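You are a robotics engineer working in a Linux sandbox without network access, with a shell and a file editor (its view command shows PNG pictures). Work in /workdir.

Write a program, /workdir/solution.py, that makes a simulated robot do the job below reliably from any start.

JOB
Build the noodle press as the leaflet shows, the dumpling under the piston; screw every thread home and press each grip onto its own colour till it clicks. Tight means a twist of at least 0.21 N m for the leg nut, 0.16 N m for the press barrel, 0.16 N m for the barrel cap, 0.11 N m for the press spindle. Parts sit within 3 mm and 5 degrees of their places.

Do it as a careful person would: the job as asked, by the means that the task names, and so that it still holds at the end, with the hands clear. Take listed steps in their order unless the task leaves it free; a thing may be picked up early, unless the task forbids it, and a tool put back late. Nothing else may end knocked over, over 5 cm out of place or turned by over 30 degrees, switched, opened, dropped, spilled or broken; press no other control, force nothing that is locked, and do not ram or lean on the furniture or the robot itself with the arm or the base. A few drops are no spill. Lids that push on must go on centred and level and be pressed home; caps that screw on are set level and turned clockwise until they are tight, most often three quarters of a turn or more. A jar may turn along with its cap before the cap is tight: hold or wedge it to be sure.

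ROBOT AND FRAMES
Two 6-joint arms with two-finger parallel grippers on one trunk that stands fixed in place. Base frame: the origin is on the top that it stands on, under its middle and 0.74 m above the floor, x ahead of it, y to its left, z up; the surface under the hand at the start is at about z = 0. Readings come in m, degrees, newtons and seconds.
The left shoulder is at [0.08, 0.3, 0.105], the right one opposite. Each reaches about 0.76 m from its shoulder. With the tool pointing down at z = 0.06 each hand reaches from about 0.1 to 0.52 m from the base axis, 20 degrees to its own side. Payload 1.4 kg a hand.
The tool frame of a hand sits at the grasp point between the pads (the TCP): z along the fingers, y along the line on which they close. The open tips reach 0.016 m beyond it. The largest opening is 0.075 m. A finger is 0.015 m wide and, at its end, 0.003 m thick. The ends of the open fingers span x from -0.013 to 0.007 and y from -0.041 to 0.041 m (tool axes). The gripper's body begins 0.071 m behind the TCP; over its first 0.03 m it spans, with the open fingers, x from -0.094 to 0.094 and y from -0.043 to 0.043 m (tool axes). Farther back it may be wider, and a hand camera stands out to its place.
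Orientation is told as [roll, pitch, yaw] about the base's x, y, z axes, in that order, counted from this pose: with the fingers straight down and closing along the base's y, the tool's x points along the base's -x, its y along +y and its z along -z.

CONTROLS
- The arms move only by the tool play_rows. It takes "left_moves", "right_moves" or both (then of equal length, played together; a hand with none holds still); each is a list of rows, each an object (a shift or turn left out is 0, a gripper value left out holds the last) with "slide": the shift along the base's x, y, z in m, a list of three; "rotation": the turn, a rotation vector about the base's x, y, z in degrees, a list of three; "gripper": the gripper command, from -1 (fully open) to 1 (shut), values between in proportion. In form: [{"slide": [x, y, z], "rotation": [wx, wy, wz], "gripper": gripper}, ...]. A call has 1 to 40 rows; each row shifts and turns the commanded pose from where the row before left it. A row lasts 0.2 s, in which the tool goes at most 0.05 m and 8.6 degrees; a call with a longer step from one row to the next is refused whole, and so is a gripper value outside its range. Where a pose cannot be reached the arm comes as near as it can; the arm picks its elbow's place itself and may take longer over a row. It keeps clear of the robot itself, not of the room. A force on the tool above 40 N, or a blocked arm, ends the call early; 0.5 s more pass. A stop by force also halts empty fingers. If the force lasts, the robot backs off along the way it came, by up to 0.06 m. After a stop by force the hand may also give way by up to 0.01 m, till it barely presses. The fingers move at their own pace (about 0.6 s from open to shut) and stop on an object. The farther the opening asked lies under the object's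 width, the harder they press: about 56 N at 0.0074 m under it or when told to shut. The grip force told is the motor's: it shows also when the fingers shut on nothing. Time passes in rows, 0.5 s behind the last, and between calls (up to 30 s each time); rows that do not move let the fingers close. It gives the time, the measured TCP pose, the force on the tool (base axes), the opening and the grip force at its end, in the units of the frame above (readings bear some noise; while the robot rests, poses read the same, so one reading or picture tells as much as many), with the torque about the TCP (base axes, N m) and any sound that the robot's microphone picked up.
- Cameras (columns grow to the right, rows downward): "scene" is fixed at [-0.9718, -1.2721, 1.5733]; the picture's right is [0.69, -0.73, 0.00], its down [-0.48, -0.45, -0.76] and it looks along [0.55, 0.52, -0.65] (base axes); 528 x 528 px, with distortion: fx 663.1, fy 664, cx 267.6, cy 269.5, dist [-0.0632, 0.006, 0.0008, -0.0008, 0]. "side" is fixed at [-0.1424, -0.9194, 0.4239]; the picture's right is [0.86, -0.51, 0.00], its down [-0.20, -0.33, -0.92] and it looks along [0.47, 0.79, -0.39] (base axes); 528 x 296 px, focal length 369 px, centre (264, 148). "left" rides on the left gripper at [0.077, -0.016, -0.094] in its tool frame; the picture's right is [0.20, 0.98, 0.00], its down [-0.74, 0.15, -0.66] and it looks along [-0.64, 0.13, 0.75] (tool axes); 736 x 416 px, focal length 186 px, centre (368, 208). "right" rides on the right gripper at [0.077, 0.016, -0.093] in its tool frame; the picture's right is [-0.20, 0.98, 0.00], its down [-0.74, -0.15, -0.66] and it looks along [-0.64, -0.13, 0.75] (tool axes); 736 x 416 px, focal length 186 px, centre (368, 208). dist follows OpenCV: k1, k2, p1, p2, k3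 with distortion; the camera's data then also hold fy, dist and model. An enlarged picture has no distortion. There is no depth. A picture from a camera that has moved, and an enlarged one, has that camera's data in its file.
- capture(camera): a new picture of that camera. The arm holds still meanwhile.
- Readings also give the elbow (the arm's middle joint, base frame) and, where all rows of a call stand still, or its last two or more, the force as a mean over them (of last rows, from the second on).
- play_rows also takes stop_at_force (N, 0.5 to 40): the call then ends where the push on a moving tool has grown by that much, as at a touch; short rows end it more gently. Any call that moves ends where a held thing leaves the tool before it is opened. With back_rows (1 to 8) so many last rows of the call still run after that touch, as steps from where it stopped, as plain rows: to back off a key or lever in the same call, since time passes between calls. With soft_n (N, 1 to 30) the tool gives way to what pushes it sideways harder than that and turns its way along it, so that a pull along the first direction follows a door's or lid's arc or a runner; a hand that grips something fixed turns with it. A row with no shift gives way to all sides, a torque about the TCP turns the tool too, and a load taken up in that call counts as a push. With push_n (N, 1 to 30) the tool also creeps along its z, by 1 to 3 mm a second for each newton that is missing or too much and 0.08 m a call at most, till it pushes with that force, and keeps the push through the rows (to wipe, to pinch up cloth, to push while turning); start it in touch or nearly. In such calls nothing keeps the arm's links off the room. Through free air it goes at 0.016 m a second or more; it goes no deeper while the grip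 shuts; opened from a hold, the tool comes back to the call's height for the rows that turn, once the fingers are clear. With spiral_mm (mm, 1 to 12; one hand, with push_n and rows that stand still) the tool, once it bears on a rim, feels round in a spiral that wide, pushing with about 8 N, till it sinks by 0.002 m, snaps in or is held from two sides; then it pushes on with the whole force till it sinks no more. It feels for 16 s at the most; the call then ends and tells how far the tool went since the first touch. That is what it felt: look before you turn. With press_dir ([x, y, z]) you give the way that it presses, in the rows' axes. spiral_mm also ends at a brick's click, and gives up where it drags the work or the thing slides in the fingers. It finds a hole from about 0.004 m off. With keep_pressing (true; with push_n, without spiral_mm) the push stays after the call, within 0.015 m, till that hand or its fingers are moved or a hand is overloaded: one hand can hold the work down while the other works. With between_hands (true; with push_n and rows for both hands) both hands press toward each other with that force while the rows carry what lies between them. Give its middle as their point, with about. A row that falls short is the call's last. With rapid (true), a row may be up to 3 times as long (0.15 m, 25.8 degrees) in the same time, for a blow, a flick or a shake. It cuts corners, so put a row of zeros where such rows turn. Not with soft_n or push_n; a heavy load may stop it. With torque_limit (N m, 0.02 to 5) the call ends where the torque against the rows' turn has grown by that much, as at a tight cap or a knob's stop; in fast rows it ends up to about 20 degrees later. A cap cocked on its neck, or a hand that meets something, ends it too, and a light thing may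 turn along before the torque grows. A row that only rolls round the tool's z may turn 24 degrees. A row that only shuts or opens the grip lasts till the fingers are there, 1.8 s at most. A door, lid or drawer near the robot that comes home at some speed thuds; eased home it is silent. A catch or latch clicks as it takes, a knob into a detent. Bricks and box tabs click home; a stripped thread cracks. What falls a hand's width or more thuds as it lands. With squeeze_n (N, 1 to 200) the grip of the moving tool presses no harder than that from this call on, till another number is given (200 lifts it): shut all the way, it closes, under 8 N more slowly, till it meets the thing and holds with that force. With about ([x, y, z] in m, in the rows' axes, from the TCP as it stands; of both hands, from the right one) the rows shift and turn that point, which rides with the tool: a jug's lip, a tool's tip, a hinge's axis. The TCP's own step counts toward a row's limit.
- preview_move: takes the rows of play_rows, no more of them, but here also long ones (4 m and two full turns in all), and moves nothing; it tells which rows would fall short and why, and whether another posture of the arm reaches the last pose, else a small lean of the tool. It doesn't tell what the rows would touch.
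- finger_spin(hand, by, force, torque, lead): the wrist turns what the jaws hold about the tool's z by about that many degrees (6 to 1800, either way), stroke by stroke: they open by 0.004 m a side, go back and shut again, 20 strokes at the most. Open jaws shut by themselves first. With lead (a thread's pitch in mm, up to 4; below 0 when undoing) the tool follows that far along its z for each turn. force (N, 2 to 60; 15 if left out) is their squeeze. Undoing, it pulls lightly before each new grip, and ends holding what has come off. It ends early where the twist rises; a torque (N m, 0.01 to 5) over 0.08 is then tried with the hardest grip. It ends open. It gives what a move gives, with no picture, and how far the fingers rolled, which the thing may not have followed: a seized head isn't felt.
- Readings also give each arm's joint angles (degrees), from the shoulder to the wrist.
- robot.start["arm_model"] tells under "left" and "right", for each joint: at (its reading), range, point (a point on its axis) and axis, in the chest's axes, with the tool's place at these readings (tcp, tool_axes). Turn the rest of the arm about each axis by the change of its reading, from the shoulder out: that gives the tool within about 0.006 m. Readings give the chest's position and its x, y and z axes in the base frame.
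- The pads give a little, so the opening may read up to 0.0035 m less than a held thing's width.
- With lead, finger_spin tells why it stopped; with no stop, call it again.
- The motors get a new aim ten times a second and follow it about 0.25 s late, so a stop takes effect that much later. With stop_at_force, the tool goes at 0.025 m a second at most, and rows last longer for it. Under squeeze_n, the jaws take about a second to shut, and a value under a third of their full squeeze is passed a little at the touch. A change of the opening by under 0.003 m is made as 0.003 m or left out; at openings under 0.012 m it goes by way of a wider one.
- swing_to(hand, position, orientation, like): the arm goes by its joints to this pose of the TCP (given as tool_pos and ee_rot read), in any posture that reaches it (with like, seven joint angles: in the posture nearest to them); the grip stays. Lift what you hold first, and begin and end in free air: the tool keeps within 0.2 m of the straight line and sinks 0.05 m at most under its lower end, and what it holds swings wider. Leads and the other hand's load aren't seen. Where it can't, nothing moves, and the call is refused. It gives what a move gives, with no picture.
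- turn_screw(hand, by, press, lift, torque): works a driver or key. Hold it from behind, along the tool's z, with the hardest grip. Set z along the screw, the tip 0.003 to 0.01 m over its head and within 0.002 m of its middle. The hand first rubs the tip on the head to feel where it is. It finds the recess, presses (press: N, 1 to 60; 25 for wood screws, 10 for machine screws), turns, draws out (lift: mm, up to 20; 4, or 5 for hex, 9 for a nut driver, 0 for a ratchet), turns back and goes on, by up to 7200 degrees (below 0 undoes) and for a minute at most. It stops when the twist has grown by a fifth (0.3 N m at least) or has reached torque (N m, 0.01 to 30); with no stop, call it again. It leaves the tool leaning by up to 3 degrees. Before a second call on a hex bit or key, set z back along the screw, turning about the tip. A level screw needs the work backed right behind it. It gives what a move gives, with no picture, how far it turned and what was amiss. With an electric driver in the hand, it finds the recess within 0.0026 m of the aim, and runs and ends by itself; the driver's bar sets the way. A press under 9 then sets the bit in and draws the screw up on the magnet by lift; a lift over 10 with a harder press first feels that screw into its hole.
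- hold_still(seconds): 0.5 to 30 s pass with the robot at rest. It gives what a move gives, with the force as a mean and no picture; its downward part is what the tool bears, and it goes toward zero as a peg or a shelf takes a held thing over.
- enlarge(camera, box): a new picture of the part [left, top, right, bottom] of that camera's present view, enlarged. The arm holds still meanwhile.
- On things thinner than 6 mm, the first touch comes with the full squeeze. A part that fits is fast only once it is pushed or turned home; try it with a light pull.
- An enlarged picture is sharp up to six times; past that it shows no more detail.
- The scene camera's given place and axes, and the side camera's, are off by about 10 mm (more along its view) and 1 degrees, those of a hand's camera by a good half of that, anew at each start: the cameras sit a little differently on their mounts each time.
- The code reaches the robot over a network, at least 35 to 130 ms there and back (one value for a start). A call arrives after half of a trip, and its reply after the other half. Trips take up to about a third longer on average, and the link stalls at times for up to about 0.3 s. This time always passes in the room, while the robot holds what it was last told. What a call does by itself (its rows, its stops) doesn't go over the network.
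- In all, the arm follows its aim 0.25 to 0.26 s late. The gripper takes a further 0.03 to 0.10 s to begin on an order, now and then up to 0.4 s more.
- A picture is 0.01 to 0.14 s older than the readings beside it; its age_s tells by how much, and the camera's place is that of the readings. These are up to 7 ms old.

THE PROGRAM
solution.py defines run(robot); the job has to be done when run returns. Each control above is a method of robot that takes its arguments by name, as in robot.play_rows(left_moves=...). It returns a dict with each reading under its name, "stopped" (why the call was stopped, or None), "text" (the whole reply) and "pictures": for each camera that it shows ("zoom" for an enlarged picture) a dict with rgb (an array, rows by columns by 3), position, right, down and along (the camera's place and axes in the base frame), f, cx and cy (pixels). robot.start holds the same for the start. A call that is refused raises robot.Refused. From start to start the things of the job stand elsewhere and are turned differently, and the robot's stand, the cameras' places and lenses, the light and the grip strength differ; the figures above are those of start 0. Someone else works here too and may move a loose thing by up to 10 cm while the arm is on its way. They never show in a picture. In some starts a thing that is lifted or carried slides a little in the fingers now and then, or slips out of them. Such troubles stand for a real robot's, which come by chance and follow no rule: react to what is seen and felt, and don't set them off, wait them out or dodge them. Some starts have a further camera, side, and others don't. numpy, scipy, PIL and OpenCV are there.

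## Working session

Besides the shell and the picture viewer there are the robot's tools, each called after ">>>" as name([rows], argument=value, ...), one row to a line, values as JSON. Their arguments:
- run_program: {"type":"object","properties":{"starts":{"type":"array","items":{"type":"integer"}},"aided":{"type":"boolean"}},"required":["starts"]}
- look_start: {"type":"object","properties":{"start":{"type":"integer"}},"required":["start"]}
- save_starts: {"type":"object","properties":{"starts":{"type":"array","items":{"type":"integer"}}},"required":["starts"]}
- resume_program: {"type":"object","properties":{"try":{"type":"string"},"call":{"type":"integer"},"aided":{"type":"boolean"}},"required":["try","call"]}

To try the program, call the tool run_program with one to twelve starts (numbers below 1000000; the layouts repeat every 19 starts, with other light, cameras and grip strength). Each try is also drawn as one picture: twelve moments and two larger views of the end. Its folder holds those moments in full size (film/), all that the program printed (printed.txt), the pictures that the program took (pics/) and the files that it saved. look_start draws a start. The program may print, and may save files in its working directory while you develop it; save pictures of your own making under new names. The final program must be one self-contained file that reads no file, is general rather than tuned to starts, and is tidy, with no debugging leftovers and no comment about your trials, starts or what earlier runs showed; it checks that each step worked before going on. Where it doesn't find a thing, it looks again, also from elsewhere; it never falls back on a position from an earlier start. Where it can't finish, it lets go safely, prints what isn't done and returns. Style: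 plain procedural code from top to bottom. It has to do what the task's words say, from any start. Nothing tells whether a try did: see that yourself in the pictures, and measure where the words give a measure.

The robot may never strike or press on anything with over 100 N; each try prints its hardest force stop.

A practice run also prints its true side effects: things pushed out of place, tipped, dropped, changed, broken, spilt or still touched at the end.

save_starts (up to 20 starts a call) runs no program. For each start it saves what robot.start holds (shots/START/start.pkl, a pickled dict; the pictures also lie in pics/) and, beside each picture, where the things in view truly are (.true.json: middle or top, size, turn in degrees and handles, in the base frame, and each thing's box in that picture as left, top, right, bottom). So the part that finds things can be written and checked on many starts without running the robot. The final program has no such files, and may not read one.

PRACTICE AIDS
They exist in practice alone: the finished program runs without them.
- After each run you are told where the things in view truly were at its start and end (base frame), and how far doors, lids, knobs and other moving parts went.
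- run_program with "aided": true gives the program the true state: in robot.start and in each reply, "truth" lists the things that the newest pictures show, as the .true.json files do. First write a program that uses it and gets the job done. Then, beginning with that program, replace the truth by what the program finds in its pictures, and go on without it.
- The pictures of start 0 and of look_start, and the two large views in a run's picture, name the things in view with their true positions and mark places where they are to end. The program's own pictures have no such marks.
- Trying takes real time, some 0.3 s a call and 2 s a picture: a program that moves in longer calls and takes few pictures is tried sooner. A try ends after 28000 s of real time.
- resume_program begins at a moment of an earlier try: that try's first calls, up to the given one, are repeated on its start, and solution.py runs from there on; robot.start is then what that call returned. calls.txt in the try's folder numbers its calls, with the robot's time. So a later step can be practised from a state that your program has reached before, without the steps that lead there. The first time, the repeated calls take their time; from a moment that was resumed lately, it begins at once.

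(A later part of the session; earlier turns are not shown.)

```bash
cd /workdir; df -h . /tmp | cat; cat > dev/kin.py <<'EOF'
import numpy as np
from scipy.spatial.transform import Rotation

RAD = np.pi / 180
UP = np.array([0.0, 0.0, 1.0])
DOWN_AXES = np.diag([-1.0, 1.0, -1.0])
ROOT = {"left": np.array([0.06, 0.3, 0.105]), "right": np.array([0.06, -0.3, 0.105])}
JOINT_SIGN = {"left": np.array([-1, 1, 1, 1, 1, 1]), "right": np.array([1, 1, 1, 1, -1, -1])}
JOINT_ZERO = np.array([0, 0, 90, 90, 90, 0])
JOINT_LOW = np.array([-140, -86, -86, -176, -86, -116]) * RAD
JOINT_HIGH = np.array([140, 116, 83, -3, 86, 116]) * RAD
JOINT_AXIS = [2, 1, 1, 1, 0, 2]
LINKS = np.array([[0, 0, 0], [0.02, 0, 0], [0, 0, 0.264], [0.245, 0, 0.06], [0, 0, -0.074], [0, 0, 0]])
WRIST_TO_TCP = np.array([-0.044, 0, -0.1663])

def turn(vector):
    return Rotation.from_rotvec(vector).as_matrix()

def turn_vector(matrix):
    return Rotation.from_matrix(matrix).as_rotvec()

def axis_turn(axis, angle):
    c, s = np.cos(angle), np.sin(angle)
    if axis == 0:
        return np.array([[1, 0, 0], [0, c, -s], [0, s, c]])
    if axis == 1:
        return np.array([[c, 0, s], [0, 1, 0], [-s, 0, c]])
    return np.array([[c, -s, 0], [s, c, 0], [0, 0, 1]])

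def pose(position=(0, 0, 0), axes=np.eye(3)):
    result = np.eye(4)
    result[:3, :3], result[:3, 3] = axes, position
    return result

def inverse(frame):
    return pose(-frame[:3, :3].T @ frame[:3, 3], frame[:3, :3].T)

def apply(frame, points):
    return np.asarray(points) @ frame[:3, :3].T + frame[:3, 3]

def chain(side, joints):
    frames, axes, point = [], np.eye(3), ROOT[side]
    for link, axis, angle in zip(LINKS, JOINT_AXIS, joints):
        point = point + axes @ link
        axes = axes @ axis_turn(axis, angle)
        frames.append(pose(point, axes))
    return frames + [pose(point + axes @ WRIST_TO_TCP, axes @ DOWN_AXES)]

def forward(side, joints):
    return chain(side, joints)[-1]

def solve_joints(side, tool, check=True):
    axes = tool[:3, :3] @ DOWN_AXES
    wrist = tool[:3, 3] - axes @ WRIST_TO_TCP - ROOT[side]
    swing = np.arctan2(wrist[1], wrist[0])
    local = axis_turn(2, -swing) @ axes
    pitch = np.arctan2(local[0, 2], local[2, 2])
    tilt = -np.arcsin(np.clip(local[1, 2], -1, 1))
    roll = np.arctan2(local[1, 0], local[1, 1])
    out = np.hypot(wrist[0], wrist[1]) - 0.02 + 0.074 * np.sin(pitch)
    up = wrist[2] + 0.074 * np.cos(pitch)
    upper, fore, span = 0.264, np.hypot(0.245, 0.06), np.hypot(out, up)
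    if not 0.08 < span < upper + fore - 0.003:
        return None
    shoulder = np.arctan2(out, up) - np.arccos((upper**2 + span**2 - fore**2) / (2 * upper * span))
    elbow = np.pi - np.arccos((upper**2 + fore**2 - span**2) / (2 * upper * fore)) - np.arctan2(0.245, 0.06)
    joints = np.array([swing, shoulder, elbow, pitch - shoulder - elbow, tilt, roll])
    if check and ((joints < JOINT_LOW).any() or (joints > JOINT_HIGH).any()):
        return None
    return joints

def read_tool(reply, side):
    axes = Rotation.from_euler("xyz", reply[side + "_ee_rot"], degrees=True).as_matrix() @ DOWN_AXES
    return pose(reply[side + "_tool_pos"], axes)

def read_joints(reply, side):
    return (np.array(reply[side + "_joint angles"])[[0, 1, 3, 4, 5, 6]] - JOINT_ZERO) * JOINT_SIGN[side] * RAD

def tool_axes(yaw, tilt=0.0, side_tilt=0.0):
    return axis_turn(2, yaw) @ axis_turn(1, -tilt) @ axis_turn(0, side_tilt) @ DOWN_AXES
EOF
cat > dev/mv0.py <<'EOF'
import pickle, numpy as np
from kin import *
S={'log':[], 'n':0}
def begin(robot):
    S['robot']=robot; S['r']=robot.start
    S['cmd']={s:read_tool(robot.start,s) for s in ROOT}
    S['log'].append((0,'start',{},strip(robot.start)))
def strip(r):
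    d={k:v for k,v in r.items() if k not in('pictures','text')}
    d['pictures']={c:{a:b for a,b in p.items() if a!='rgb'} for c,p in r.get('pictures',{}).items()}
    return d
def call(name,**kw):
    r=getattr(S['robot'],name)(**kw); S['n']+=1
    if 'left_tool_pos' in r: S['r']=r
    S['log'].append((S['n'],name,kw,strip(r)))
    return r
def dump(): pickle.dump(S['log'],open('log.pkl','wb'))
def rows_for(side,poses):
    rows=[];c=S['cmd'][side]
    for T in poses:
        rows.append({'slide':(T[:3,3]-c[:3,3]).tolist(),'rotation':(turn_vector(T[:3,:3]@c[:3,:3].T)/RAD).tolist()}); c=T
    S['cmd'][side]=c
    return rows
def play(side,poses,settle=1,**kw):
    rows=rows_for(side,poses)+[{'slide':[0,0,0]}]*settle
    for i in range(0,len(rows),40):
        r=call('play_rows',**{side+'_moves':rows[i:i+40]},**kw)
        if r['stopped']:
            print('stopped',r['stopped']); S['cmd'][side]=read_tool(r,side); break
    return r
def jmove(side,T,settle=2):
    q0=solve_joints(side,S['cmd'][side],False); q1=solve_joints(side,T)
    n=1
    while True:
        P=[forward(side,q0+(q1-q0)*k/n) for k in range(n+1)]
        if all(np.linalg.norm(a[:3,3]-b[:3,3])<0.045 and np.linalg.norm(turn_vector(a[:3,:3].T@b[:3,:3]))<8.3*RAD for a,b in zip(P,P[1:])): break
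        n+=1
    return play(side,P[1:],settle)
def lmove(side,T,step=0.03,astep=8,settle=2,**kw):
    A=S['cmd'][side]; v=turn_vector(T[:3,:3]@A[:3,:3].T); d=T[:3,3]-A[:3,3]
    n=int(max(1,np.ceil(np.linalg.norm(d)/step),np.ceil(np.linalg.norm(v)/(astep*RAD))))
    return play(side,[pose(A[:3,3]+d*k/n,turn(v*k/n)@A[:3,:3]) for k in range(1,n+1)],settle,**kw)
def mount(side):
    s=1 if side=='left' else -1
    along=np.array([-0.6428,0.1332*s,0.7544]); right=np.array([0.2028*s,0.9792,0]); right-=along*(right@along); right/=np.linalg.norm(right); along/=np.linalg.norm(along)
    return pose([0.0775,-0.016*s,-0.093],np.array([right,np.cross(along,right),along]).T)
def zoom_at(cam,pic,point,half):
    v=np.array([pic['right'],pic['down'],pic['along']])@(np.array(point)-pic['position'])
    u=pic['f']*v[:2]/v[2]+[pic['cx'],pic['cy']]; h=pic['f']*half/v[2]
    H,W=pic['rgb'].shape[:2]
    b=[max(0,u[0]-h*W/H),max(0,u[1]-h),min(W,u[0]+h*W/H),min(H,u[1]+h)]
    if b[2]-b[0]<20 or b[3]-b[1]<20: return None
    return call('enlarge',camera=cam,box=[int(x) for x in b])
EOF
python3 - <<'EOF'
import sys; sys.path.insert(0,'/workdir/dev')
from kin import *
import pickle
np.set_printoptions(precision=4,suppress=True)
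for s in (0,3):
    st=pickle.load(open(f'/workdir/shots/{s}/start.pkl','rb'))
    for side in ROOT:
        q=read_joints(st,side); T=read_tool(st,side)
        print(q/RAD, solve_joints(side,T)/RAD, np.abs(forward(side,q)-T).max())
# reach map: max z for tilt and radius
for tilt in (0,10,20,30,45,60):
    row=[]
    for r in (0.1,0.15,0.2,0.25,0.3,0.33,0.36,0.4,0.45,0.5,0.55,0.6):
        zs=[z for z in np.arange(0.0,0.5,0.005) if solve_joints('right',pose([0.06+r,-0.3,z],tool_axes(0,tilt*RAD))) is not None]
        row.append(f'{min(zs):.2f}-{max(zs):.3f}' if zs else '   none   ')
    print(tilt,row)
for yaw in (60,90,110):
    row=[]
    for r in (0.1,0.15,0.2,0.25,0.3,0.33,0.36,0.4,0.45,0.5,0.55,0.6):
        zs=[z for z in np.arange(0.0,0.5,0.005) if solve_joints('right',pose([0.06+r,-0.3,z],tool_axes(yaw*RAD))) is not None]
        row.append(f'{min(zs):.2f}-{max(zs):.3f}' if zs else '   none   ')
    print('yaw',yaw,row)
EOF
```

```text
Filesystem      Size  Used Avail Use% Mounted on
/dev/vda        252G  1.5G   80G   2% /
/dev/vda        252G  1.5G   80G   2% /
[ -0.2  24.6 -13.4 -11.6  -0.5   0.8] [ -0.236   24.5804 -13.3916 -11.5952  -0.4948   0.736 ] 0.001745377541389861
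[  0.3  24.8 -17.1  -8.1   0.5  -0.7] [  0.2513  24.7315 -16.9806  -8.1574   0.4947  -0.7514] 0.0017454040303141122
[ -0.2  24.8 -17.   -8.2  -0.3   0.7] [ -0.2632  24.7908 -16.9071  -8.2877  -0.2946   0.7632] 0.00040737206195406994
[-59.    1.3  12.2 -12.9  -0.4  58.4] [-58.9556   1.3216  12.1407 -12.8405  -0.4396  58.4514] 0.001678590315261689
0 ['0.00-0.140', '0.00-0.165', '0.00-0.170', '0.00-0.170', '0.00-0.160', '0.00-0.150', '0.00-0.135', '0.00-0.105', '0.00-0.045', '   none   ', '   none   ', '   none   ']
10 ['0.00-0.160', '0.00-0.190', '0.00-0.205', '0.00-0.210', '0.00-0.210', '0.00-0.200', '0.00-0.190', '0.00-0.170', '0.00-0.125', '0.00-0.035', '   none   ', '   none   ']
20 ['0.00-0.185', '0.00-0.220', '0.00-0.245', '0.00-0.255', '0.00-0.255', '0.00-0.250', '0.00-0.240', '0.00-0.225', '0.00-0.190', '0.00-0.125', '0.00-0.015', '   none   ']
30 ['0.00-0.215', '0.00-0.260', '0.00-0.285', '0.00-0.300', '0.00-0.300', '0.00-0.300', '0.00-0.290', '0.00-0.280', '0.00-0.250', '0.00-0.195', '0.00-0.125', '   none   ']
45 ['0.07-0.280', '0.00-0.325', '0.00-0.355', '0.00-0.370', '0.00-0.375', '0.00-0.370', '0.00-0.365', '0.00-0.355', '0.00-0.325', '0.00-0.285', '0.00-0.235', '0.00-0.165']
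60 ['   none   ', '0.11-0.405', '0.04-0.430', '0.03-0.445', '0.00-0.445', '0.00-0.440', '0.00-0.435', '0.00-0.420', '0.00-0.395', '0.00-0.365', '0.00-0.325', '0.00-0.275']
yaw 60 ['0.00-0.135', '0.00-0.155', '0.00-0.170', '0.00-0.175', '0.00-0.165', '0.00-0.160', '0.00-0.145', '0.00-0.120', '0.00-0.075', '   none   ', '   none   ', '   none   ']
yaw 90 ['0.00-0.120', '0.00-0.150', '0.00-0.165', '0.00-0.175', '0.00-0.170', '0.00-0.165', '0.00-0.155', '0.00-0.135', '0.00-0.100', '0.00-0.030', '   none   ', '   none   ']
yaw 110 ['0.00-0.110', '0.00-0.140', '0.00-0.160', '0.00-0.170', '0.00-0.175', '0.00-0.170', '0.00-0.160', '0.00-0.145', '0.00-0.110', '0.00-0.055', '   none   ', '   none   ']
```

```bash
cd /workdir; cat > solution.py <<'EOF'
import sys; sys.path.insert(0,'/workdir/dev')
from mv0 import *
def run(robot):
    begin(robot); rng=np.random.default_rng(1)
    things=robot.start['truth']
    for side in ('right','left'):
        sg=1 if side=='left' else -1
        mine=[t for t in things if np.linalg.norm(np.array(t['centre'][:2])-ROOT[side][:2])<0.5 and t['centre'][0]>0.1]
        home=S['cmd'][side]
        jmove(side,pose([0.33,0.3*sg,0.2],tool_axes(0,15*RAD)))
        for k in range(36):
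            t=mine[k%len(mine)]
            for it in range(5000):
                p=np.array([rng.uniform(0.18,0.43),sg*rng.uniform(0.05,0.58),rng.uniform(0.14,0.24)])
                az=np.arctan2(*(p-ROOT[side])[1::-1])
                T=pose(p,tool_axes(az+rng.uniform(-100,100)*RAD,rng.uniform(-25,30)*RAD,rng.uniform(-25,25)*RAD))
                if solve_joints(side,T) is None: continue
                C=T@mount(side); v=apply(inverse(C),t['centre'])
                q=solve_joints(side,T); q0=solve_joints(side,S['cmd'][side],False)
                if min(forward(side,q0+(q-q0)*a)[2,3] for a in np.linspace(0,1,10))<0.135: continue
                if max(forward(side,q0+(q-q0)*a)[0,3] for a in np.linspace(0,1,10))>0.44: continue
                if v[2]>0 and -0.85<v[1]/v[2]<-0.3 and abs(v[0]/v[2])<0.8 and np.linalg.norm(v)<0.36: break
            else: continue
            jmove(side,T,3)
            r=call('capture',camera=side)
            zoom_at(side,r['pictures'][side],t['centre'],max(t['size'])*0.7+0.03)
            print(S['n'],side,t['name'])
        jmove(side,pose([0.2,0.5*sg,0.16],tool_axes(sg*50*RAD,0)))
    dump()
EOF
```

```text
(no output)
```

>>> run_program(starts=[0], aided=true)

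```text
start 0: the program ran to its end; ended at 248 s after 220 calls; force stops 0; side effects: none; picture: runs/005_start0/film.png
truly, at the start (base frame, m): press base middle [0.271, -0.11, 0.018], turned -90.0 degrees; noodle dish middle [0.197, 0.315, 0.014], turned 89.0 degrees; press leg middle [0.377, -0.289, 0.054], turned -90.0 degrees; press leg middle [0.377, -0.339, 0.054], turned -90.0 degrees; press leg middle [0.377, -0.389, 0.054], turned -90.0 degrees; press top plate middle [0.161, 0.113, 0.009], turned -107.0 degrees; noodle die middle [0.176, -0.401, 0.008], turned -166.0 degrees; rice dumpling middle [0.484, 0.149, 0.02], turned 95.0 degrees; press piston middle [0.246, -0.279, 0.015], turned -157.0 degrees; leg nut middle [0.416, -0.161, 0.007], turned 70.0 degrees; leg nut middle [0.004, -0.213, 0.007], turned 132.0 degrees; leg nut middle [0.032, -0.11, 0.007], turned -141.0 degrees; press barrel middle [0.343, 0.299, 0.039], turned 100.0 degrees; barrel cap middle [0.2, -0.536, 0.014], turned -172.0 degrees; press spindle middle [0.377, -0.449, 0.046], turned 0.0 degrees; red spindle grip middle [0.272, -0.39, 0.011], turned -85.0 degrees
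truly, at the end (base frame, m): press base middle [0.271, -0.11, 0.018], turned -90.0 degrees; noodle dish middle [0.197, 0.315, 0.014], turned 89.0 degrees; press leg middle [0.377, -0.289, 0.054], turned -90.0 degrees; press leg middle [0.377, -0.339, 0.054], turned -90.0 degrees; press leg middle [0.377, -0.389, 0.054], turned -90.0 degrees; press top plate middle [0.161, 0.113, 0.009], turned -107.0 degrees; noodle die middle [0.176, -0.401, 0.008], turned -166.0 degrees; rice dumpling middle [0.484, 0.149, 0.02], turned 95.0 degrees; press piston middle [0.246, -0.279, 0.015], turned -157.0 degrees; leg nut middle [0.416, -0.161, 0.007], turned 70.0 degrees; leg nut middle [0.004, -0.213, 0.007], turned 132.0 degrees; leg nut middle [0.032, -0.11, 0.007], turned -141.0 degrees; press barrel middle [0.343, 0.299, 0.039], turned 100.0 degrees; barrel cap middle [0.2, -0.536, 0.014], turned -172.0 degrees; press spindle middle [0.377, -0.449, 0.046], turned 0.0 degrees; red spindle grip middle [0.272, -0.39, 0.011], turned -85.0 degrees
4 right press base
7 right press leg
10 right press leg
13 right press leg
16 right press top plate
19 right noodle die
22 right press piston
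25 right leg nut
28 right barrel cap
31 right press spindle
34 right red spindle grip
37 right press base
40 right press leg
43 right press leg
46 right press leg
49 right press top plate
52 right noodle die
55 right press piston
58 right leg nut
61 right barrel cap
64 right press spindle
67 right red spindle grip
70 right press base
73 right press leg
76 right press leg
79 right press leg
82 right press top plate
85 right noodle die
88 right press piston
91 right leg nut
94 right barrel cap
97 right press spindle
100 right red spindle grip
103 right press base
106 right press leg
109 right press leg
114 left press base
117 left noodle dish
120 left press top plate
123 left rice dumpling
126 left press barrel
129 left press base
132 left noodle dish
135 left press top plate
138 left rice dumpling
141 left press barrel
144 left press base
147 left noodle dish
150 left press top plate
153 left rice dumpling
156 left press barrel
159 left press base
162 left noodle dish
165 left press top plate
168 left rice dumpling
171 left press barrel
174 left press base
177 left noodle dish
180 left press top plate
183 left rice dumpling
186 left press barrel
189 left press base
192 left noodle dish
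195 left press top plate
198 left rice dumpling
201 left press barrel
204 left press base
207 left noodle dish
210 left press top plate
213 left rice dumpling
216 left press barrel
219 left press base
```

```bash
cd /workdir; ls runs/005_start0/pics | head -20
```

```text
000_left.json
000_left.png
000_right.json
000_right.png
000_scene.json
000_scene.png
000_side.json
000_side.png
003_right.json
003_right.png
004_zoom.json
004_zoom.png
007_right.json
007_right.png
008_zoom.json
008_zoom.png
010_right.json
010_right.png
011_zoom.json
011_zoom.png
```

```bash
cd /workdir; head -14 runs/005_start0/calls.txt; ls runs/005_start0/pics/*.png | xargs -n1 basename | tr '\n' ' '; python3 - <<'EOF'
import pickle
L=pickle.load(open('/workdir/runs/005_start0/log.pkl','rb'))
for n,name,kw,r in L[:12]: print(n,name,list(r['pictures']))
EOF
```

```text
1 1.6 s play_rows
2 3.6 s play_rows
3 3.7 s capture
4 3.8 s enlarge
5 7.2 s play_rows
6 7.2 s capture
7 7.3 s enlarge
8 9.5 s play_rows
9 9.6 s capture
10 9.7 s enlarge
11 14.7 s play_rows
12 14.8 s capture
13 14.9 s enlarge
14 18.4 s play_rows
000_left.png 000_right.png 000_scene.png 000_side.png 003_right.png 004_zoom.png 007_right.png 008_zoom.png 010_right.png 011_zoom.png 014_right.png 015_zoom.png 017_right.png 018_zoom.png 021_right.png 022_zoom.png 024_right.png 025_zoom.png 028_right.png 029_zoom.png 031_right.png 032_zoom.png 035_right.png 036_zoom.png 038_right.png 039_zoom.png 042_right.png 043_zoom.png 045_right.png 046_zoom.png 049_right.png 050_zoom.png 052_right.png 053_zoom.png 056_right.png 057_zoom.png 059_right.png 060_zoom.png 063_right.png 064_zoom.png 066_right.png 067_zoom.png 070_right.png 071_zoom.png 073_right.png 074_zoom.png 077_right.png 078_zoom.png 080_right.png 081_zoom.png 084_right.png 085_zoom.png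 087_right.png 088_zoom.png 091_right.png 092_zoom.png 094_right.png 095_zoom.png 098_right.png 099_zoom.png 101_right.png 102_zoom.png 105_right.png 106_zoom.png 108_right.png 109_zoom.png 111_right.png 113_zoom.png 115_right.png 116_zoom.png 119_right.png 120_zoom.png 122_right.png 123_zoom.png 126_right.png 127_zoom.png 132_left.png 133_zoom.png 135_left.png 136_zoom.png 139_left.png 140_zoom.png 142_left.png 143_zoom.png 145_left.png 146_zoom.png 149_left.png 150_zoom.png 152_left.png 153_zoom.png 156_left.png 157_zoom.png 159_left.png 160_zoom.png 162_left.png 163_zoom.png 166_left.png 167_zoom.png 169_left.png 170_zoom.png 172_left.png 173_zoom.png 176_left.png 177_zoom.png 179_left.png 180_zoom.png 182_left.png 183_zoom.png 186_left.png 187_zoom.png 189_left.png 190_zoom.png 192_left.png 193_zoom.png 195_left.png 196_zoom.png 199_left.png 200_zoom.png 202_left.png 203_zoom.png 205_left.png 206_zoom.png 208_left.png 209_zoom.png 212_left.png 213_zoom.png 215_left.png 216_zoom.png 218_left.png 219_zoom.png 221_left.png 222_zoom.png 225_left.png 226_zoom.png 228_left.png 229_zoom.png 231_left.png 232_zoom.png 234_left.png 235_zoom.png 238_left.png 239_zoom.png 241_left.png 242_zoom.png 244_left.png 245_zoom.png 247_left.png 248_zoom.png 0 start ['scene', 'right', 'left', 'side']
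1 play_rows []
2 play_rows []
3 capture ['right']
4 enlarge ['zoom']
5 play_rows []
6 capture ['right']
7 enlarge ['zoom']
8 play_rows []
9 capture ['right']
10 enlarge ['zoom']
11 play_rows []
```

```bash
cd /workdir; cat > dev/data.py <<'EOF'
import pickle, glob, os, json, numpy as np, cv2
def load(run):
    d=run if os.path.isdir(run) else glob.glob(f'/workdir/runs/{run}*')[0]
    L=pickle.load(open(d+'/log.pkl','rb'))
    files=sorted((f for f in glob.glob(d+'/pics/*.png') if not os.path.basename(f).startswith('000_')),key=lambda f:int(os.path.basename(f).split('_')[0]))
    shots=[];k=0;last=None
    for n,name,kw,r in L:
        if 'left_tool_pos' in r: last=r
        if name in('capture','enlarge'):
            p=dict(list(r['pictures'].values())[0]); p.update(file=files[k],n=n,cam=kw['camera'],zoom=name=='enlarge',reply=last,truth=r.get('truth')); k+=1
            shots.append(p)
    return L,shots
def rgb(p): return cv2.imread(p['file'])[:,:,::-1].copy()
def sheet(ims,cols,path,size=None):
    if size: ims=[cv2.resize(i,size,interpolation=cv2.INTER_AREA) for i in ims]
    h=max(i.shape[0] for i in ims); w=max(i.shape[1] for i in ims); rows=-(-len(ims)//cols)
    W=np.zeros((rows*h,cols*w,3),np.uint8)
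    for k,i in enumerate(ims): W[k//cols*h:k//cols*h+i.shape[0],k%cols*w:k%cols*w+i.shape[1]]=i
    cv2.imwrite(path,W[:,:,::-1])
EOF
cd dev; python3 - <<'EOF'
from data import *
L,sh=load('005')
z={p['n']:p for p in sh if p['zoom']}
sheet([rgb(z[n])[:,120:616] for n in (4,37,70,7,10,13,19,52,85,22,55,88)],3,'/workdir/pics/a.png')
sheet([rgb(z[n])[:,120:616] for n in (25,58,28,61,31,64,34,67,100,117,120,126)],3,'/workdir/pics/b.png')
EOF
```

```text
(no output)
```

View /workdir/pics/a.png

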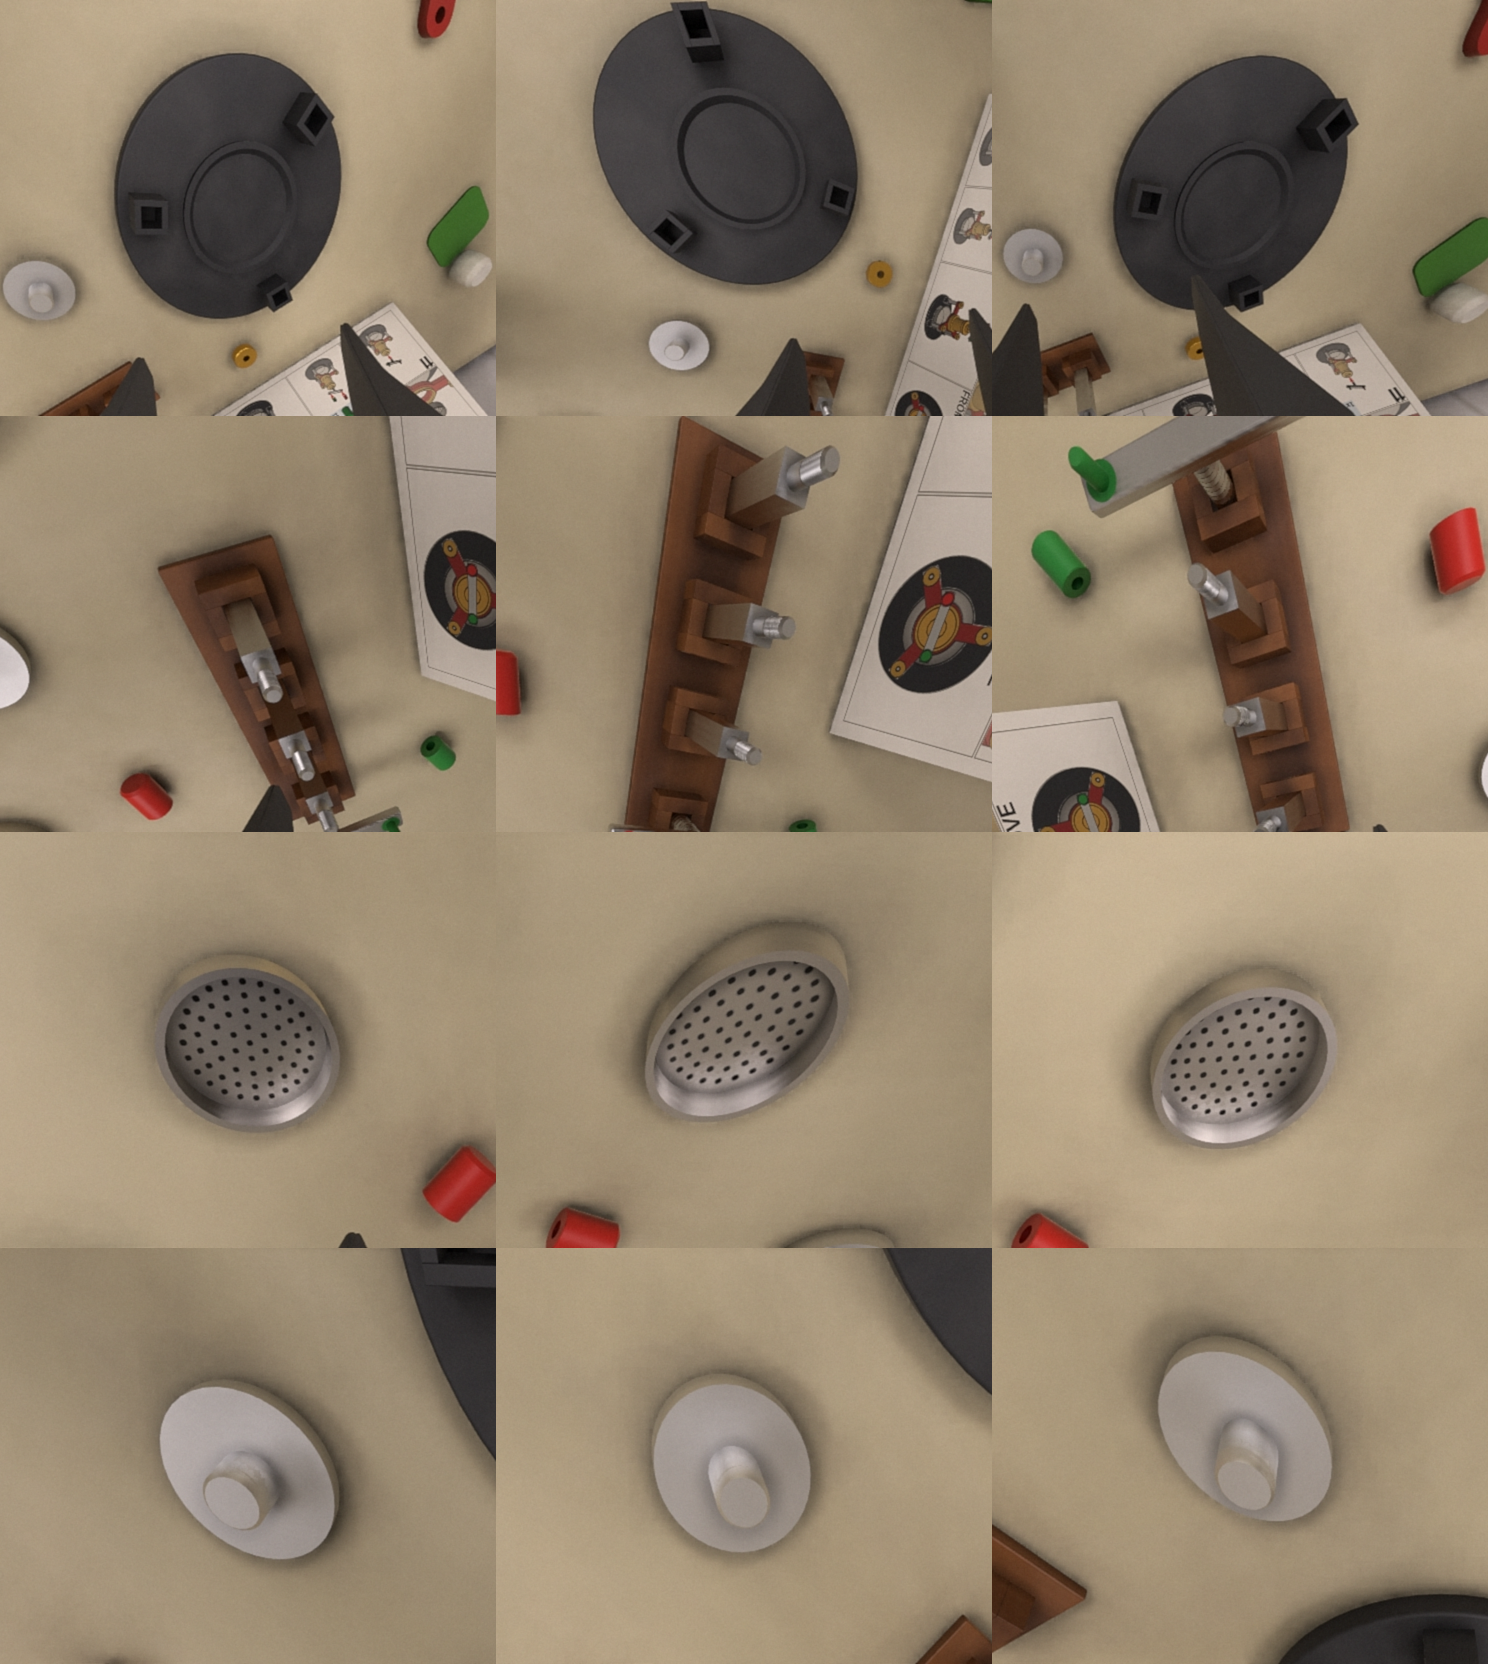

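View /workdir/pics/b.png

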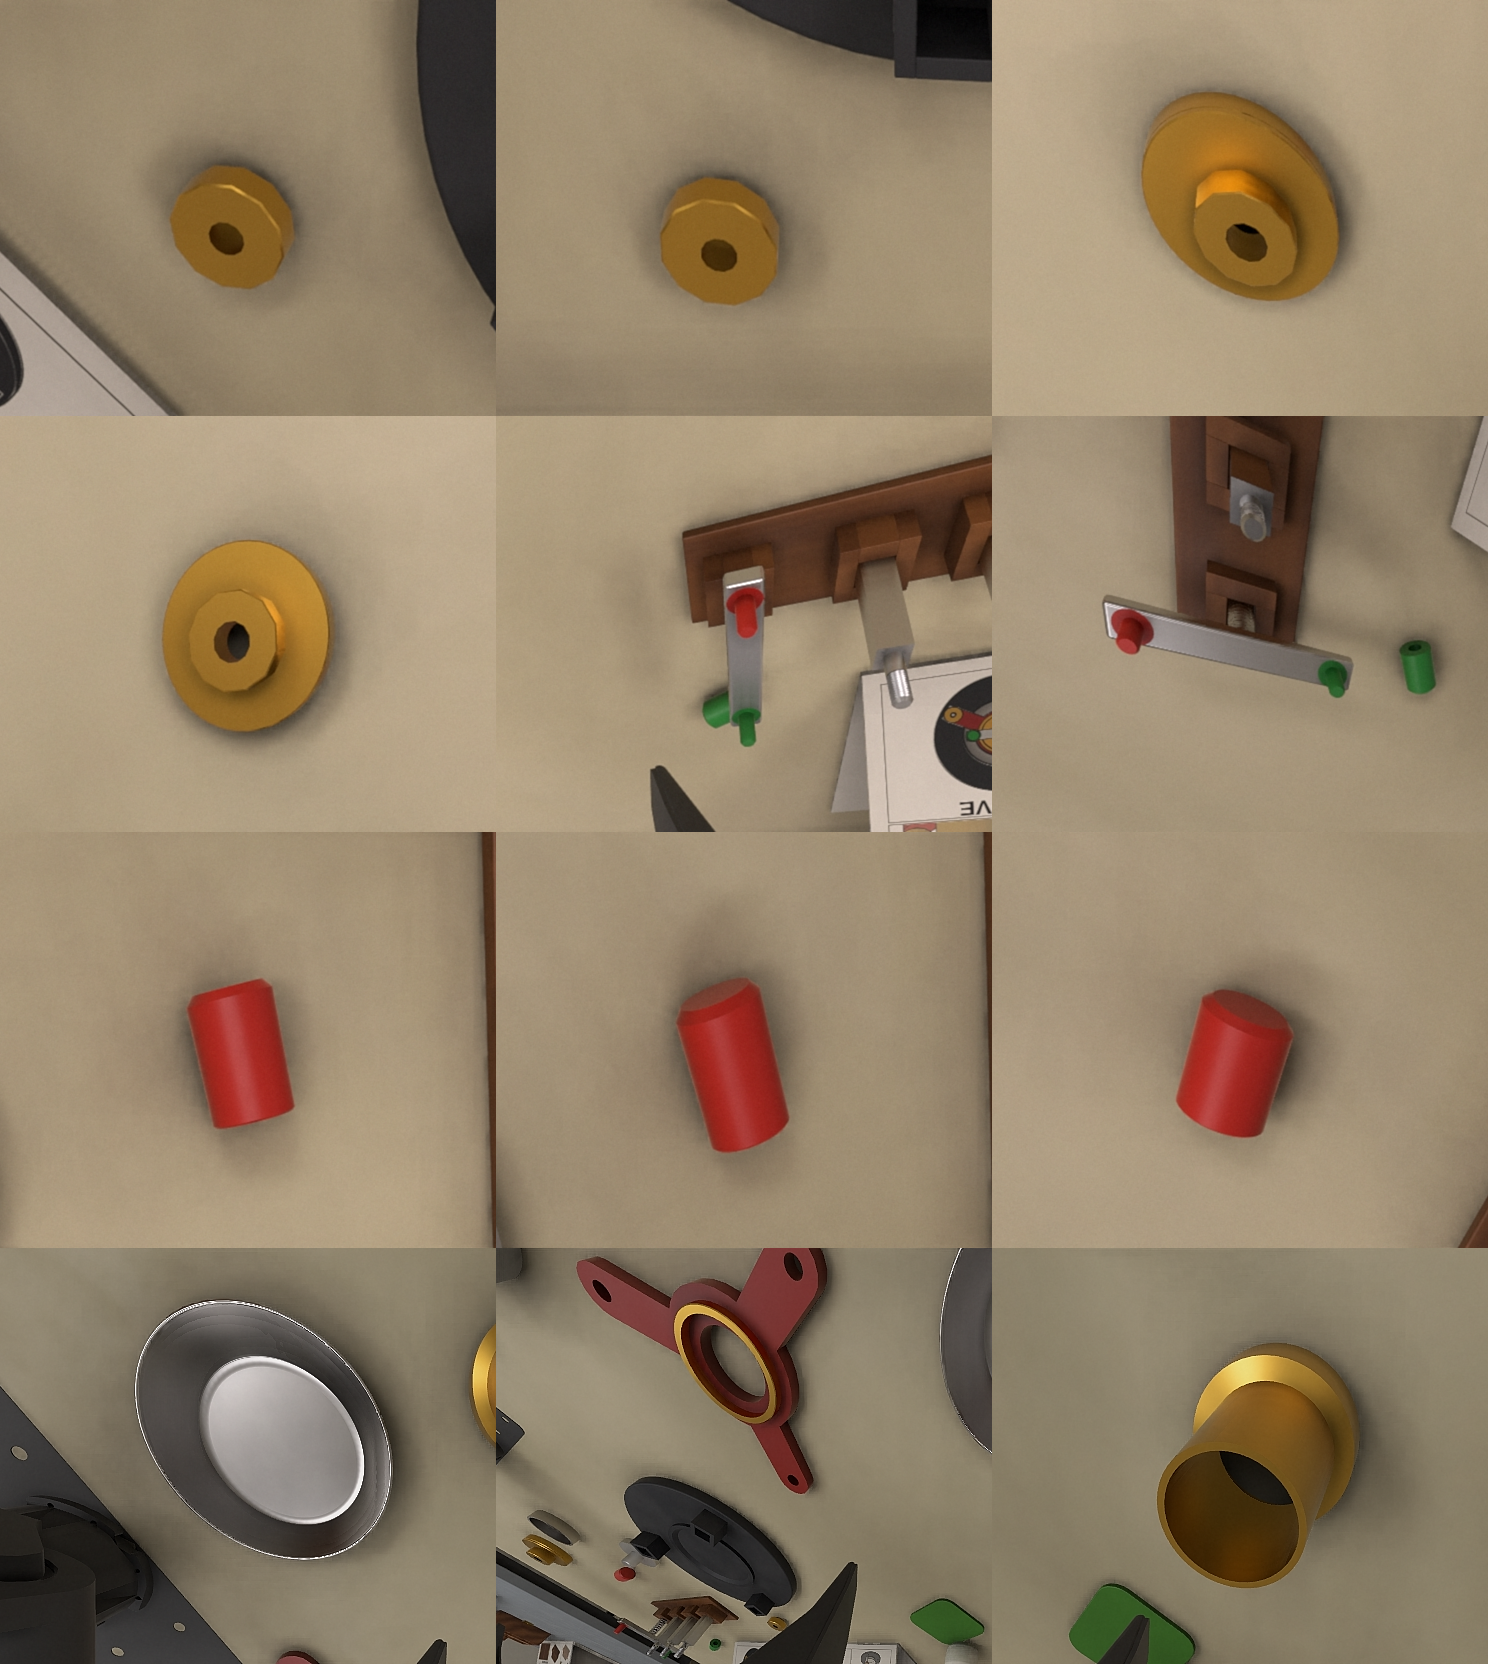

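```bash
cd /workdir
cat > dev/vis0.py <<'EOF'
import numpy as np, cv2
from kin import *
def circle(r,z,at=(0,0),arc=(0,360),step=0.002):
    n=max(6,int(r*(arc[1]-arc[0])*RAD/step)); a=(arc[0]+(np.arange(n)+0.5)/n*(arc[1]-arc[0]))*RAD
    return np.c_[at[0]+r*np.cos(a),at[1]+r*np.sin(a),np.full(n,z),-np.sin(a),np.cos(a),np.zeros(n)]
def line(a,b,step=0.002):
    a,b=np.array(a,float),np.array(b,float); L=np.linalg.norm(b-a); n=max(2,int(L/step))
    k=((np.arange(n)+0.5)/n)[:,None]
    return np.c_[a+(b-a)*k,np.tile((b-a)/L,(n,1))]
def loop(pts,z,step=0.002):
    return np.vstack([line([*a,z],[*b,z],step) for a,b in zip(pts,list(pts[1:])+[pts[0]])])
def rect(hx,hy,at=(0,0)): return [(at[0]+sx*hx,at[1]+sy*hy) for sx,sy in((1,1),(-1,1),(-1,-1),(1,-1))]
def posts(pts,z0,z1,step=0.002): return np.vstack([line([*p,z0],[*p,z1],step) for p in pts])
def moved(T,e): return np.c_[apply(T,e[:,:3]),e[:,3:]@T[:3,:3].T]
def box(hx,hy,z0,z1,at=(0,0),yaw=0):
    R=axis_turn(2,yaw); N=np.vstack([np.eye(3),-np.eye(3)])
    d=np.array([at[0]+hx,at[1]+hy,z1,hx-at[0],hy-at[1],-z0])
    return np.c_[N@R.T,d]
def lathe(prof,at=(0,0)): return [(at[0],at[1],*a,*b) for a,b in zip(prof,prof[1:])]
def outline(walls,eye,counts=None,step=0.002):
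    out=[]
    for x,y,r0,z0,r1,z1 in walls:
        k=(r1-r0)/(z1-z0); d=np.hypot(eye[0]-x,eye[1]-y); c=(r0+k*(eye[2]-z0))/d
        if abs(c)>=0.999: continue
        for s in(-1,1):
            a=np.arctan2(eye[1]-y,eye[0]-x)+s*np.arccos(c)
            out.append(line([x+r0*np.cos(a),y+r0*np.sin(a),z0],[x+r1*np.cos(a),y+r1*np.sin(a),z1],step))
    return out
def hidden(model,eye,pts,slack=0.0012):
    d=pts-eye; far=1-slack/np.linalg.norm(d,axis=1); hit=np.zeros(len(pts),bool)
    with np.errstate(all='ignore'):
        for B in model.get('blocks',[]):
            den=d@B[:,:3].T; t=(B[:,3]-0.0002-B[:,:3]@eye)/den
            a=np.where(den<0,t,0).max(1); b=np.where(den>=0,t,9).min(1)
            hit|=(a<b)&(a<far)
        for x,y,r0,z0,r1,z1 in model.get('skins',[]):
            o=eye-[x,y,0]
            if z0==z1:
                t=(z0-o[2])/d[:,2]; r=np.hypot(o[0]+t*d[:,0],o[1]+t*d[:,1])
                hit|=(t>0)&(t<far)&(r>min(r0,r1)-1e-9)&(r<max(r0,r1)-0.0002)
                continue
            k=(r1-r0)/(z1-z0); ro=r0-0.0002+k*(o[2]-z0)
            A=d[:,0]**2+d[:,1]**2-(k*d[:,2])**2; Bq=o[0]*d[:,0]+o[1]*d[:,1]-ro*k*d[:,2]; C=o[0]**2+o[1]**2-ro**2
            s=np.sqrt(Bq*Bq-A*C)
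            for t in((-Bq-s)/A,(-Bq+s)/A):
                z=o[2]+t*d[:,2]; hit|=(t>0)&(t<far)&(z>min(z0,z1))&(z<max(z0,z1))
    return hit
def samples(model,T,eye):
    e=apply(inverse(T),eye)
    return np.vstack(model['edges']+outline(model.get('walls',[]),e))
def project(p,C,P):
    v=apply(inverse(C),P); return p['f']*v[:,:2]/v[:,2:]+[p['cx']-0.5,p['cy']-0.5],v
def project_edges(p,C,E):
    u,v=project(p,C,E[:,:3]); t=E[:,3:]@C[:3,:3]
    t2=t[:,:2]-v[:,:2]/v[:,2:]*t[:,2:]; L=np.linalg.norm(t2,axis=1)+1e-9
    return u,np.c_[-t2[:,1],t2[:,0]]/L[:,None],v,L
def prep(img): return cv2.GaussianBlur(np.log(img.astype(np.float32)+25),(0,0),0.7)
def profiles(im,u,n,K,along=(-1.5,0,1.5)):
    k=np.arange(-K-1,K+2,dtype=np.float32); t=np.c_[n[:,1],-n[:,0]]; acc=0
    for a in along:
        m=((u+a*t)[:,None,:]+k[None,:,None]*n[:,None,:]).astype(np.float32)
        acc=acc+cv2.remap(im,m[...,0],m[...,1],cv2.INTER_LINEAR,borderMode=cv2.BORDER_REPLICATE)
    acc/=len(along); g=(acc[:,2:]-acc[:,:-2])/2
    return np.sqrt((g**2).mean(2))
def nearest_edges(G,sig):
    K=G.shape[1]//2; k=np.arange(-K+1,K); mid=G[:,1:-1]
    peak=(mid>=G[:,:-2])&(mid>G[:,2:])
    sc=np.where(peak,np.minimum(mid,0.08)**0.7*np.exp(-0.5*(k/sig)**2),0); j=sc.argmax(1); i=np.arange(len(G))
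    a,b,c=G[i,j],G[i,j+1],G[i,j+2]
    return k[j]+np.clip(0.5*(a-c)/np.minimum(a-2*b+c,-1e-9),-.5,.5),np.where(sc[i,j]>0,b,0)
def cam_pose(p):
    R=np.array([p['right'],p['down'],p['along']]).T; U,_,V=np.linalg.svd(R); return pose(p['position'],U@V)
def nudge(T,d): return pose(T[:3,3]+d[:3],turn(d[3:])@T[:3,:3])
EOF
cat > dev/models0.py <<'EOF'
from vis0 import *
D=dict(b_h=0.014,b_rt=0.098,b_hs=0.012,b_ri=0.041,b_ro=0.046,b_rh=0.018,s_R=0.08,s_o=0.0115,s_i=0.0075,s_h=0.036,b_r=0.1,
 l_w=0.007,l_sh=0.072,l_r=0.004,l_h=0.096,l_rt=0.003,
 p_R=0.08,p_w=0.013,p_h=0.010,p_hole=0.0048,p_hub=0.036,p_ro=0.0305,p_ri=0.0275,p_H=0.017,p_rb=0.021,p_zb=0.005,
 d_r=0.027,d_ri=0.024,d_h=0.015,
 pi_r=0.024,pi_h=0.008,pi_s=0.008,pi_st=0.007,pi_H=0.03,
 n_r=0.0137,n_rt=0.0128,n_h=0.014,n_i=0.004,
 ba_R=0.036,ba_h1=0.014,ba_h2=0.022,ba_r=0.028,ba_ri=0.025,ba_H=0.078,
 c_R=0.031,c_h=0.012,c_r=0.0128,c_H=0.027,c_i=0.005,
 sp_z0=0.055,sp_z1=0.063,sp_L=0.052,sp_w=0.008,sp_x=0.043,sp_r=0.0035,sp_H=0.079,sp_c=0.0075,sp_s=0.005,sp_r2=0.0035,
 g_r=0.0105,g_rt=0.0085,g_c=0.026,g_H=0.028,g_i=0.004,
 di_R=0.055,di_H=0.029,di_r=0.039,di_z=0.002,di_ri=0.036,
 du_r=0.021,du_rt=0.016,du_H=0.036,du_c=0.008)
ANG=[90*RAD,210*RAD,330*RAD]
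def build(D):
    g=type('g',(),D); M={}
    sock=np.vstack([loop(rect(g.s_o,g.s_o,(g.s_R,0)),g.s_h),loop(rect(g.s_i,g.s_i,(g.s_R,0)),g.s_h),posts(rect(g.s_o,g.s_o,(g.s_R,0)),0.018,0.036)])
    M['press base']=dict(edges=[circle(g.b_rt,g.b_h,step=.004),circle(g.b_r,g.b_hs,step=.004),circle(g.b_r,0.0,step=.004),circle(g.b_ri,g.b_rh,step=.003),circle(g.b_ro,g.b_rh,step=.003)]+[moved(pose(axes=axis_turn(2,a)),sock) for a in ANG],
        skins=lathe([(g.b_r,0),(g.b_r,g.b_hs),(g.b_rt,g.b_h),(0,g.b_h)]),blocks=[box(g.s_o,g.s_o,0,g.s_h,(g.s_R,0),a) for a in ANG])
    sq=rect(g.l_w,g.l_w)
    M['press leg']=dict(edges=[loop(sq,g.l_sh),posts(sq,0.026,0.07),circle(g.l_rt,g.l_h,step=.0015)],walls=lathe([(g.l_r,0.074),(g.l_r,0.094)]),skins=lathe([(g.l_r,g.l_sh),(g.l_r,g.l_h-.001),(g.l_rt,g.l_h),(0,g.l_h)]),blocks=[box(g.l_w,g.l_w,0,g.l_sh)])
    arm=np.vstack([circle(g.p_hole,g.p_h,(g.p_R,0),step=.0015)]+[e for z in(0,g.p_h) for e in(circle(g.p_w,z,(g.p_R,0),(-90,90)),line([0.036,g.p_w,z],[0.08,g.p_w,z]),line([0.036,-g.p_w,z],[0.08,-g.p_w,z]),circle(g.p_hub,z,arc=(25,95)))])
    M['press top plate']=dict(edges=[moved(pose(axes=axis_turn(2,a)),arm) for a in ANG]+[circle(g.p_ro,g.p_H),circle(g.p_ri,g.p_H),circle(g.p_rb,g.p_zb),circle(g.p_rb,0)],
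        skins=lathe([(g.p_hub,0),(g.p_hub,g.p_h),(g.p_ro,g.p_h),(g.p_ro,g.p_H),(g.p_ri,g.p_H),(g.p_ri,g.p_zb),(g.p_rb,g.p_zb),(g.p_rb,0)])+[s for a in ANG for s in lathe([(g.p_w,0),(g.p_w,g.p_h),(0,g.p_h)],(g.p_R*np.cos(a),g.p_R*np.sin(a)))],
        blocks=[box(0.024,g.p_w,0,g.p_h,(0.056,0),a) for a in ANG])
    def round_part(prof,rings,walls): return dict(edges=[circle(*prof[i],step=min(.002,prof[i][0]*.4)) for i in rings],skins=lathe(prof),walls=[lathe(prof)[i] for i in walls])
    M['noodle die']=round_part([(g.d_r,0),(g.d_r,g.d_h),(g.d_ri,g.d_h),(g.d_ri,0.003),(0,0.003)],[0,1,2],[0])
    M['press piston']=round_part([(g.pi_r,0),(g.pi_r,g.pi_h),(g.pi_s,g.pi_h),(g.pi_s,g.pi_H-.001),(g.pi_st,g.pi_H),(0,g.pi_H)],[0,1,4],[0,2])
    M['leg nut']=round_part([(g.n_r,0.001),(g.n_r,g.n_h-.001),(g.n_rt,g.n_h),(g.n_i,g.n_h),(g.n_i,0)],[0,1,3],[0])
    M['press barrel']=round_part([(g.ba_R,0),(g.ba_R,g.ba_h1),(g.ba_r,g.ba_h2),(g.ba_r,g.ba_H),(g.ba_ri,g.ba_H),(g.ba_ri,0.015)],[0,1,2,3,4],[0,2])
    M['barrel cap']=round_part([(g.c_R,0),(g.c_R,g.c_h),(g.c_r,g.c_h),(g.c_r,g.c_H),(g.c_i,g.c_H),(g.c_i,0.01)],[0,1,3,4],[0,2])
    bar=rect(g.sp_L,g.sp_w)
    pins=[(-g.sp_x,0,g.sp_r),(g.sp_x,0,g.sp_r2)]
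    M['press spindle']=dict(edges=[loop(bar,g.sp_z0),loop(bar,g.sp_z1)]+[e for x,y,r in pins for e in(circle(r,g.sp_H,(x,y),step=.0015),circle(g.sp_c,g.sp_z1+.001,(x,y)))],
        walls=[w for x,y,r in pins for w in lathe([(r,0.065),(r,0.078)],(x,y))]+lathe([(g.sp_s,0.026),(g.sp_s,0.054)]),skins=[w for x,y,r in pins for w in lathe([(r,g.sp_z1),(r,g.sp_H),(0,g.sp_H)],(x,y))],blocks=[box(g.sp_L,g.sp_w,g.sp_z0,g.sp_z1)])
    M['red spindle grip']=round_part([(0,0),(g.g_i,0),(g.g_r,0),(g.g_r,g.g_c),(g.g_rt,g.g_H),(0,g.g_H)],[1,2,3,4],[2])
    M['noodle dish']=round_part([(g.di_r,0),(g.di_R,g.di_H),(g.di_ri,g.di_z),(0,g.di_z)],[0,1,2],[0])
    M['rice dumpling']=round_part([(g.du_rt,0),(g.du_r,g.du_c),(g.du_r,g.du_H-g.du_c),(g.du_rt,g.du_H),(0,g.du_H)],[0,1,2,3],[0,1,2])
    return M
def true_pose(t):
    R=axis_turn(2,t['yaw']*RAD); c=np.array(t['centre'],float); z=t['foot_top_z'][0]
    if 'grip' in t['name']:
        R=R@axis_turn(1,90*RAD); return pose([c[0],c[1],0.0105]-R[:,2]*0.014,R)
    p=np.array([c[0],c[1],max(z,0)])
    if t['name']=='press top plate': p=p-R@[0,0.02,0]
    return pose(p,R)
EOF
cat > dev/t1.py <<'EOF'
from data import *
from models0 import *
L,sh=load('005'); M=build(D)
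things=[(t['name'],true_pose(t)) for t in L[0][3]['truth']]
def draw(p,C,things,M,scale=1):
    im=cv2.resize(rgb(p),None,fx=scale,fy=scale,interpolation=cv2.INTER_CUBIC)
    for name,T in things:
        E=samples(M[name],T,C[:3,3]); E=E[~hidden(M[name],apply(inverse(T),C[:3,3]),E[:,:3])]
        u,v=project(p,C,apply(T,E[:,:3]))
        for a in ((u[v[:,2]>0.02]+.5)*scale).astype(int):
            if 0<=a[0]<im.shape[1] and 0<=a[1]<im.shape[0]: im[a[1],a[0]]=(0,255,255)
    return im
if __name__=='__main__':
    z={p['n']:p for p in sh}
    sheet([draw(z[n],cam_pose(z[n]),things,M) for n in (3,15,27,113,119,143)],2,'/workdir/pics/a.png')
EOF
cd dev; python3 t1.py
```

```text
(no output)
```

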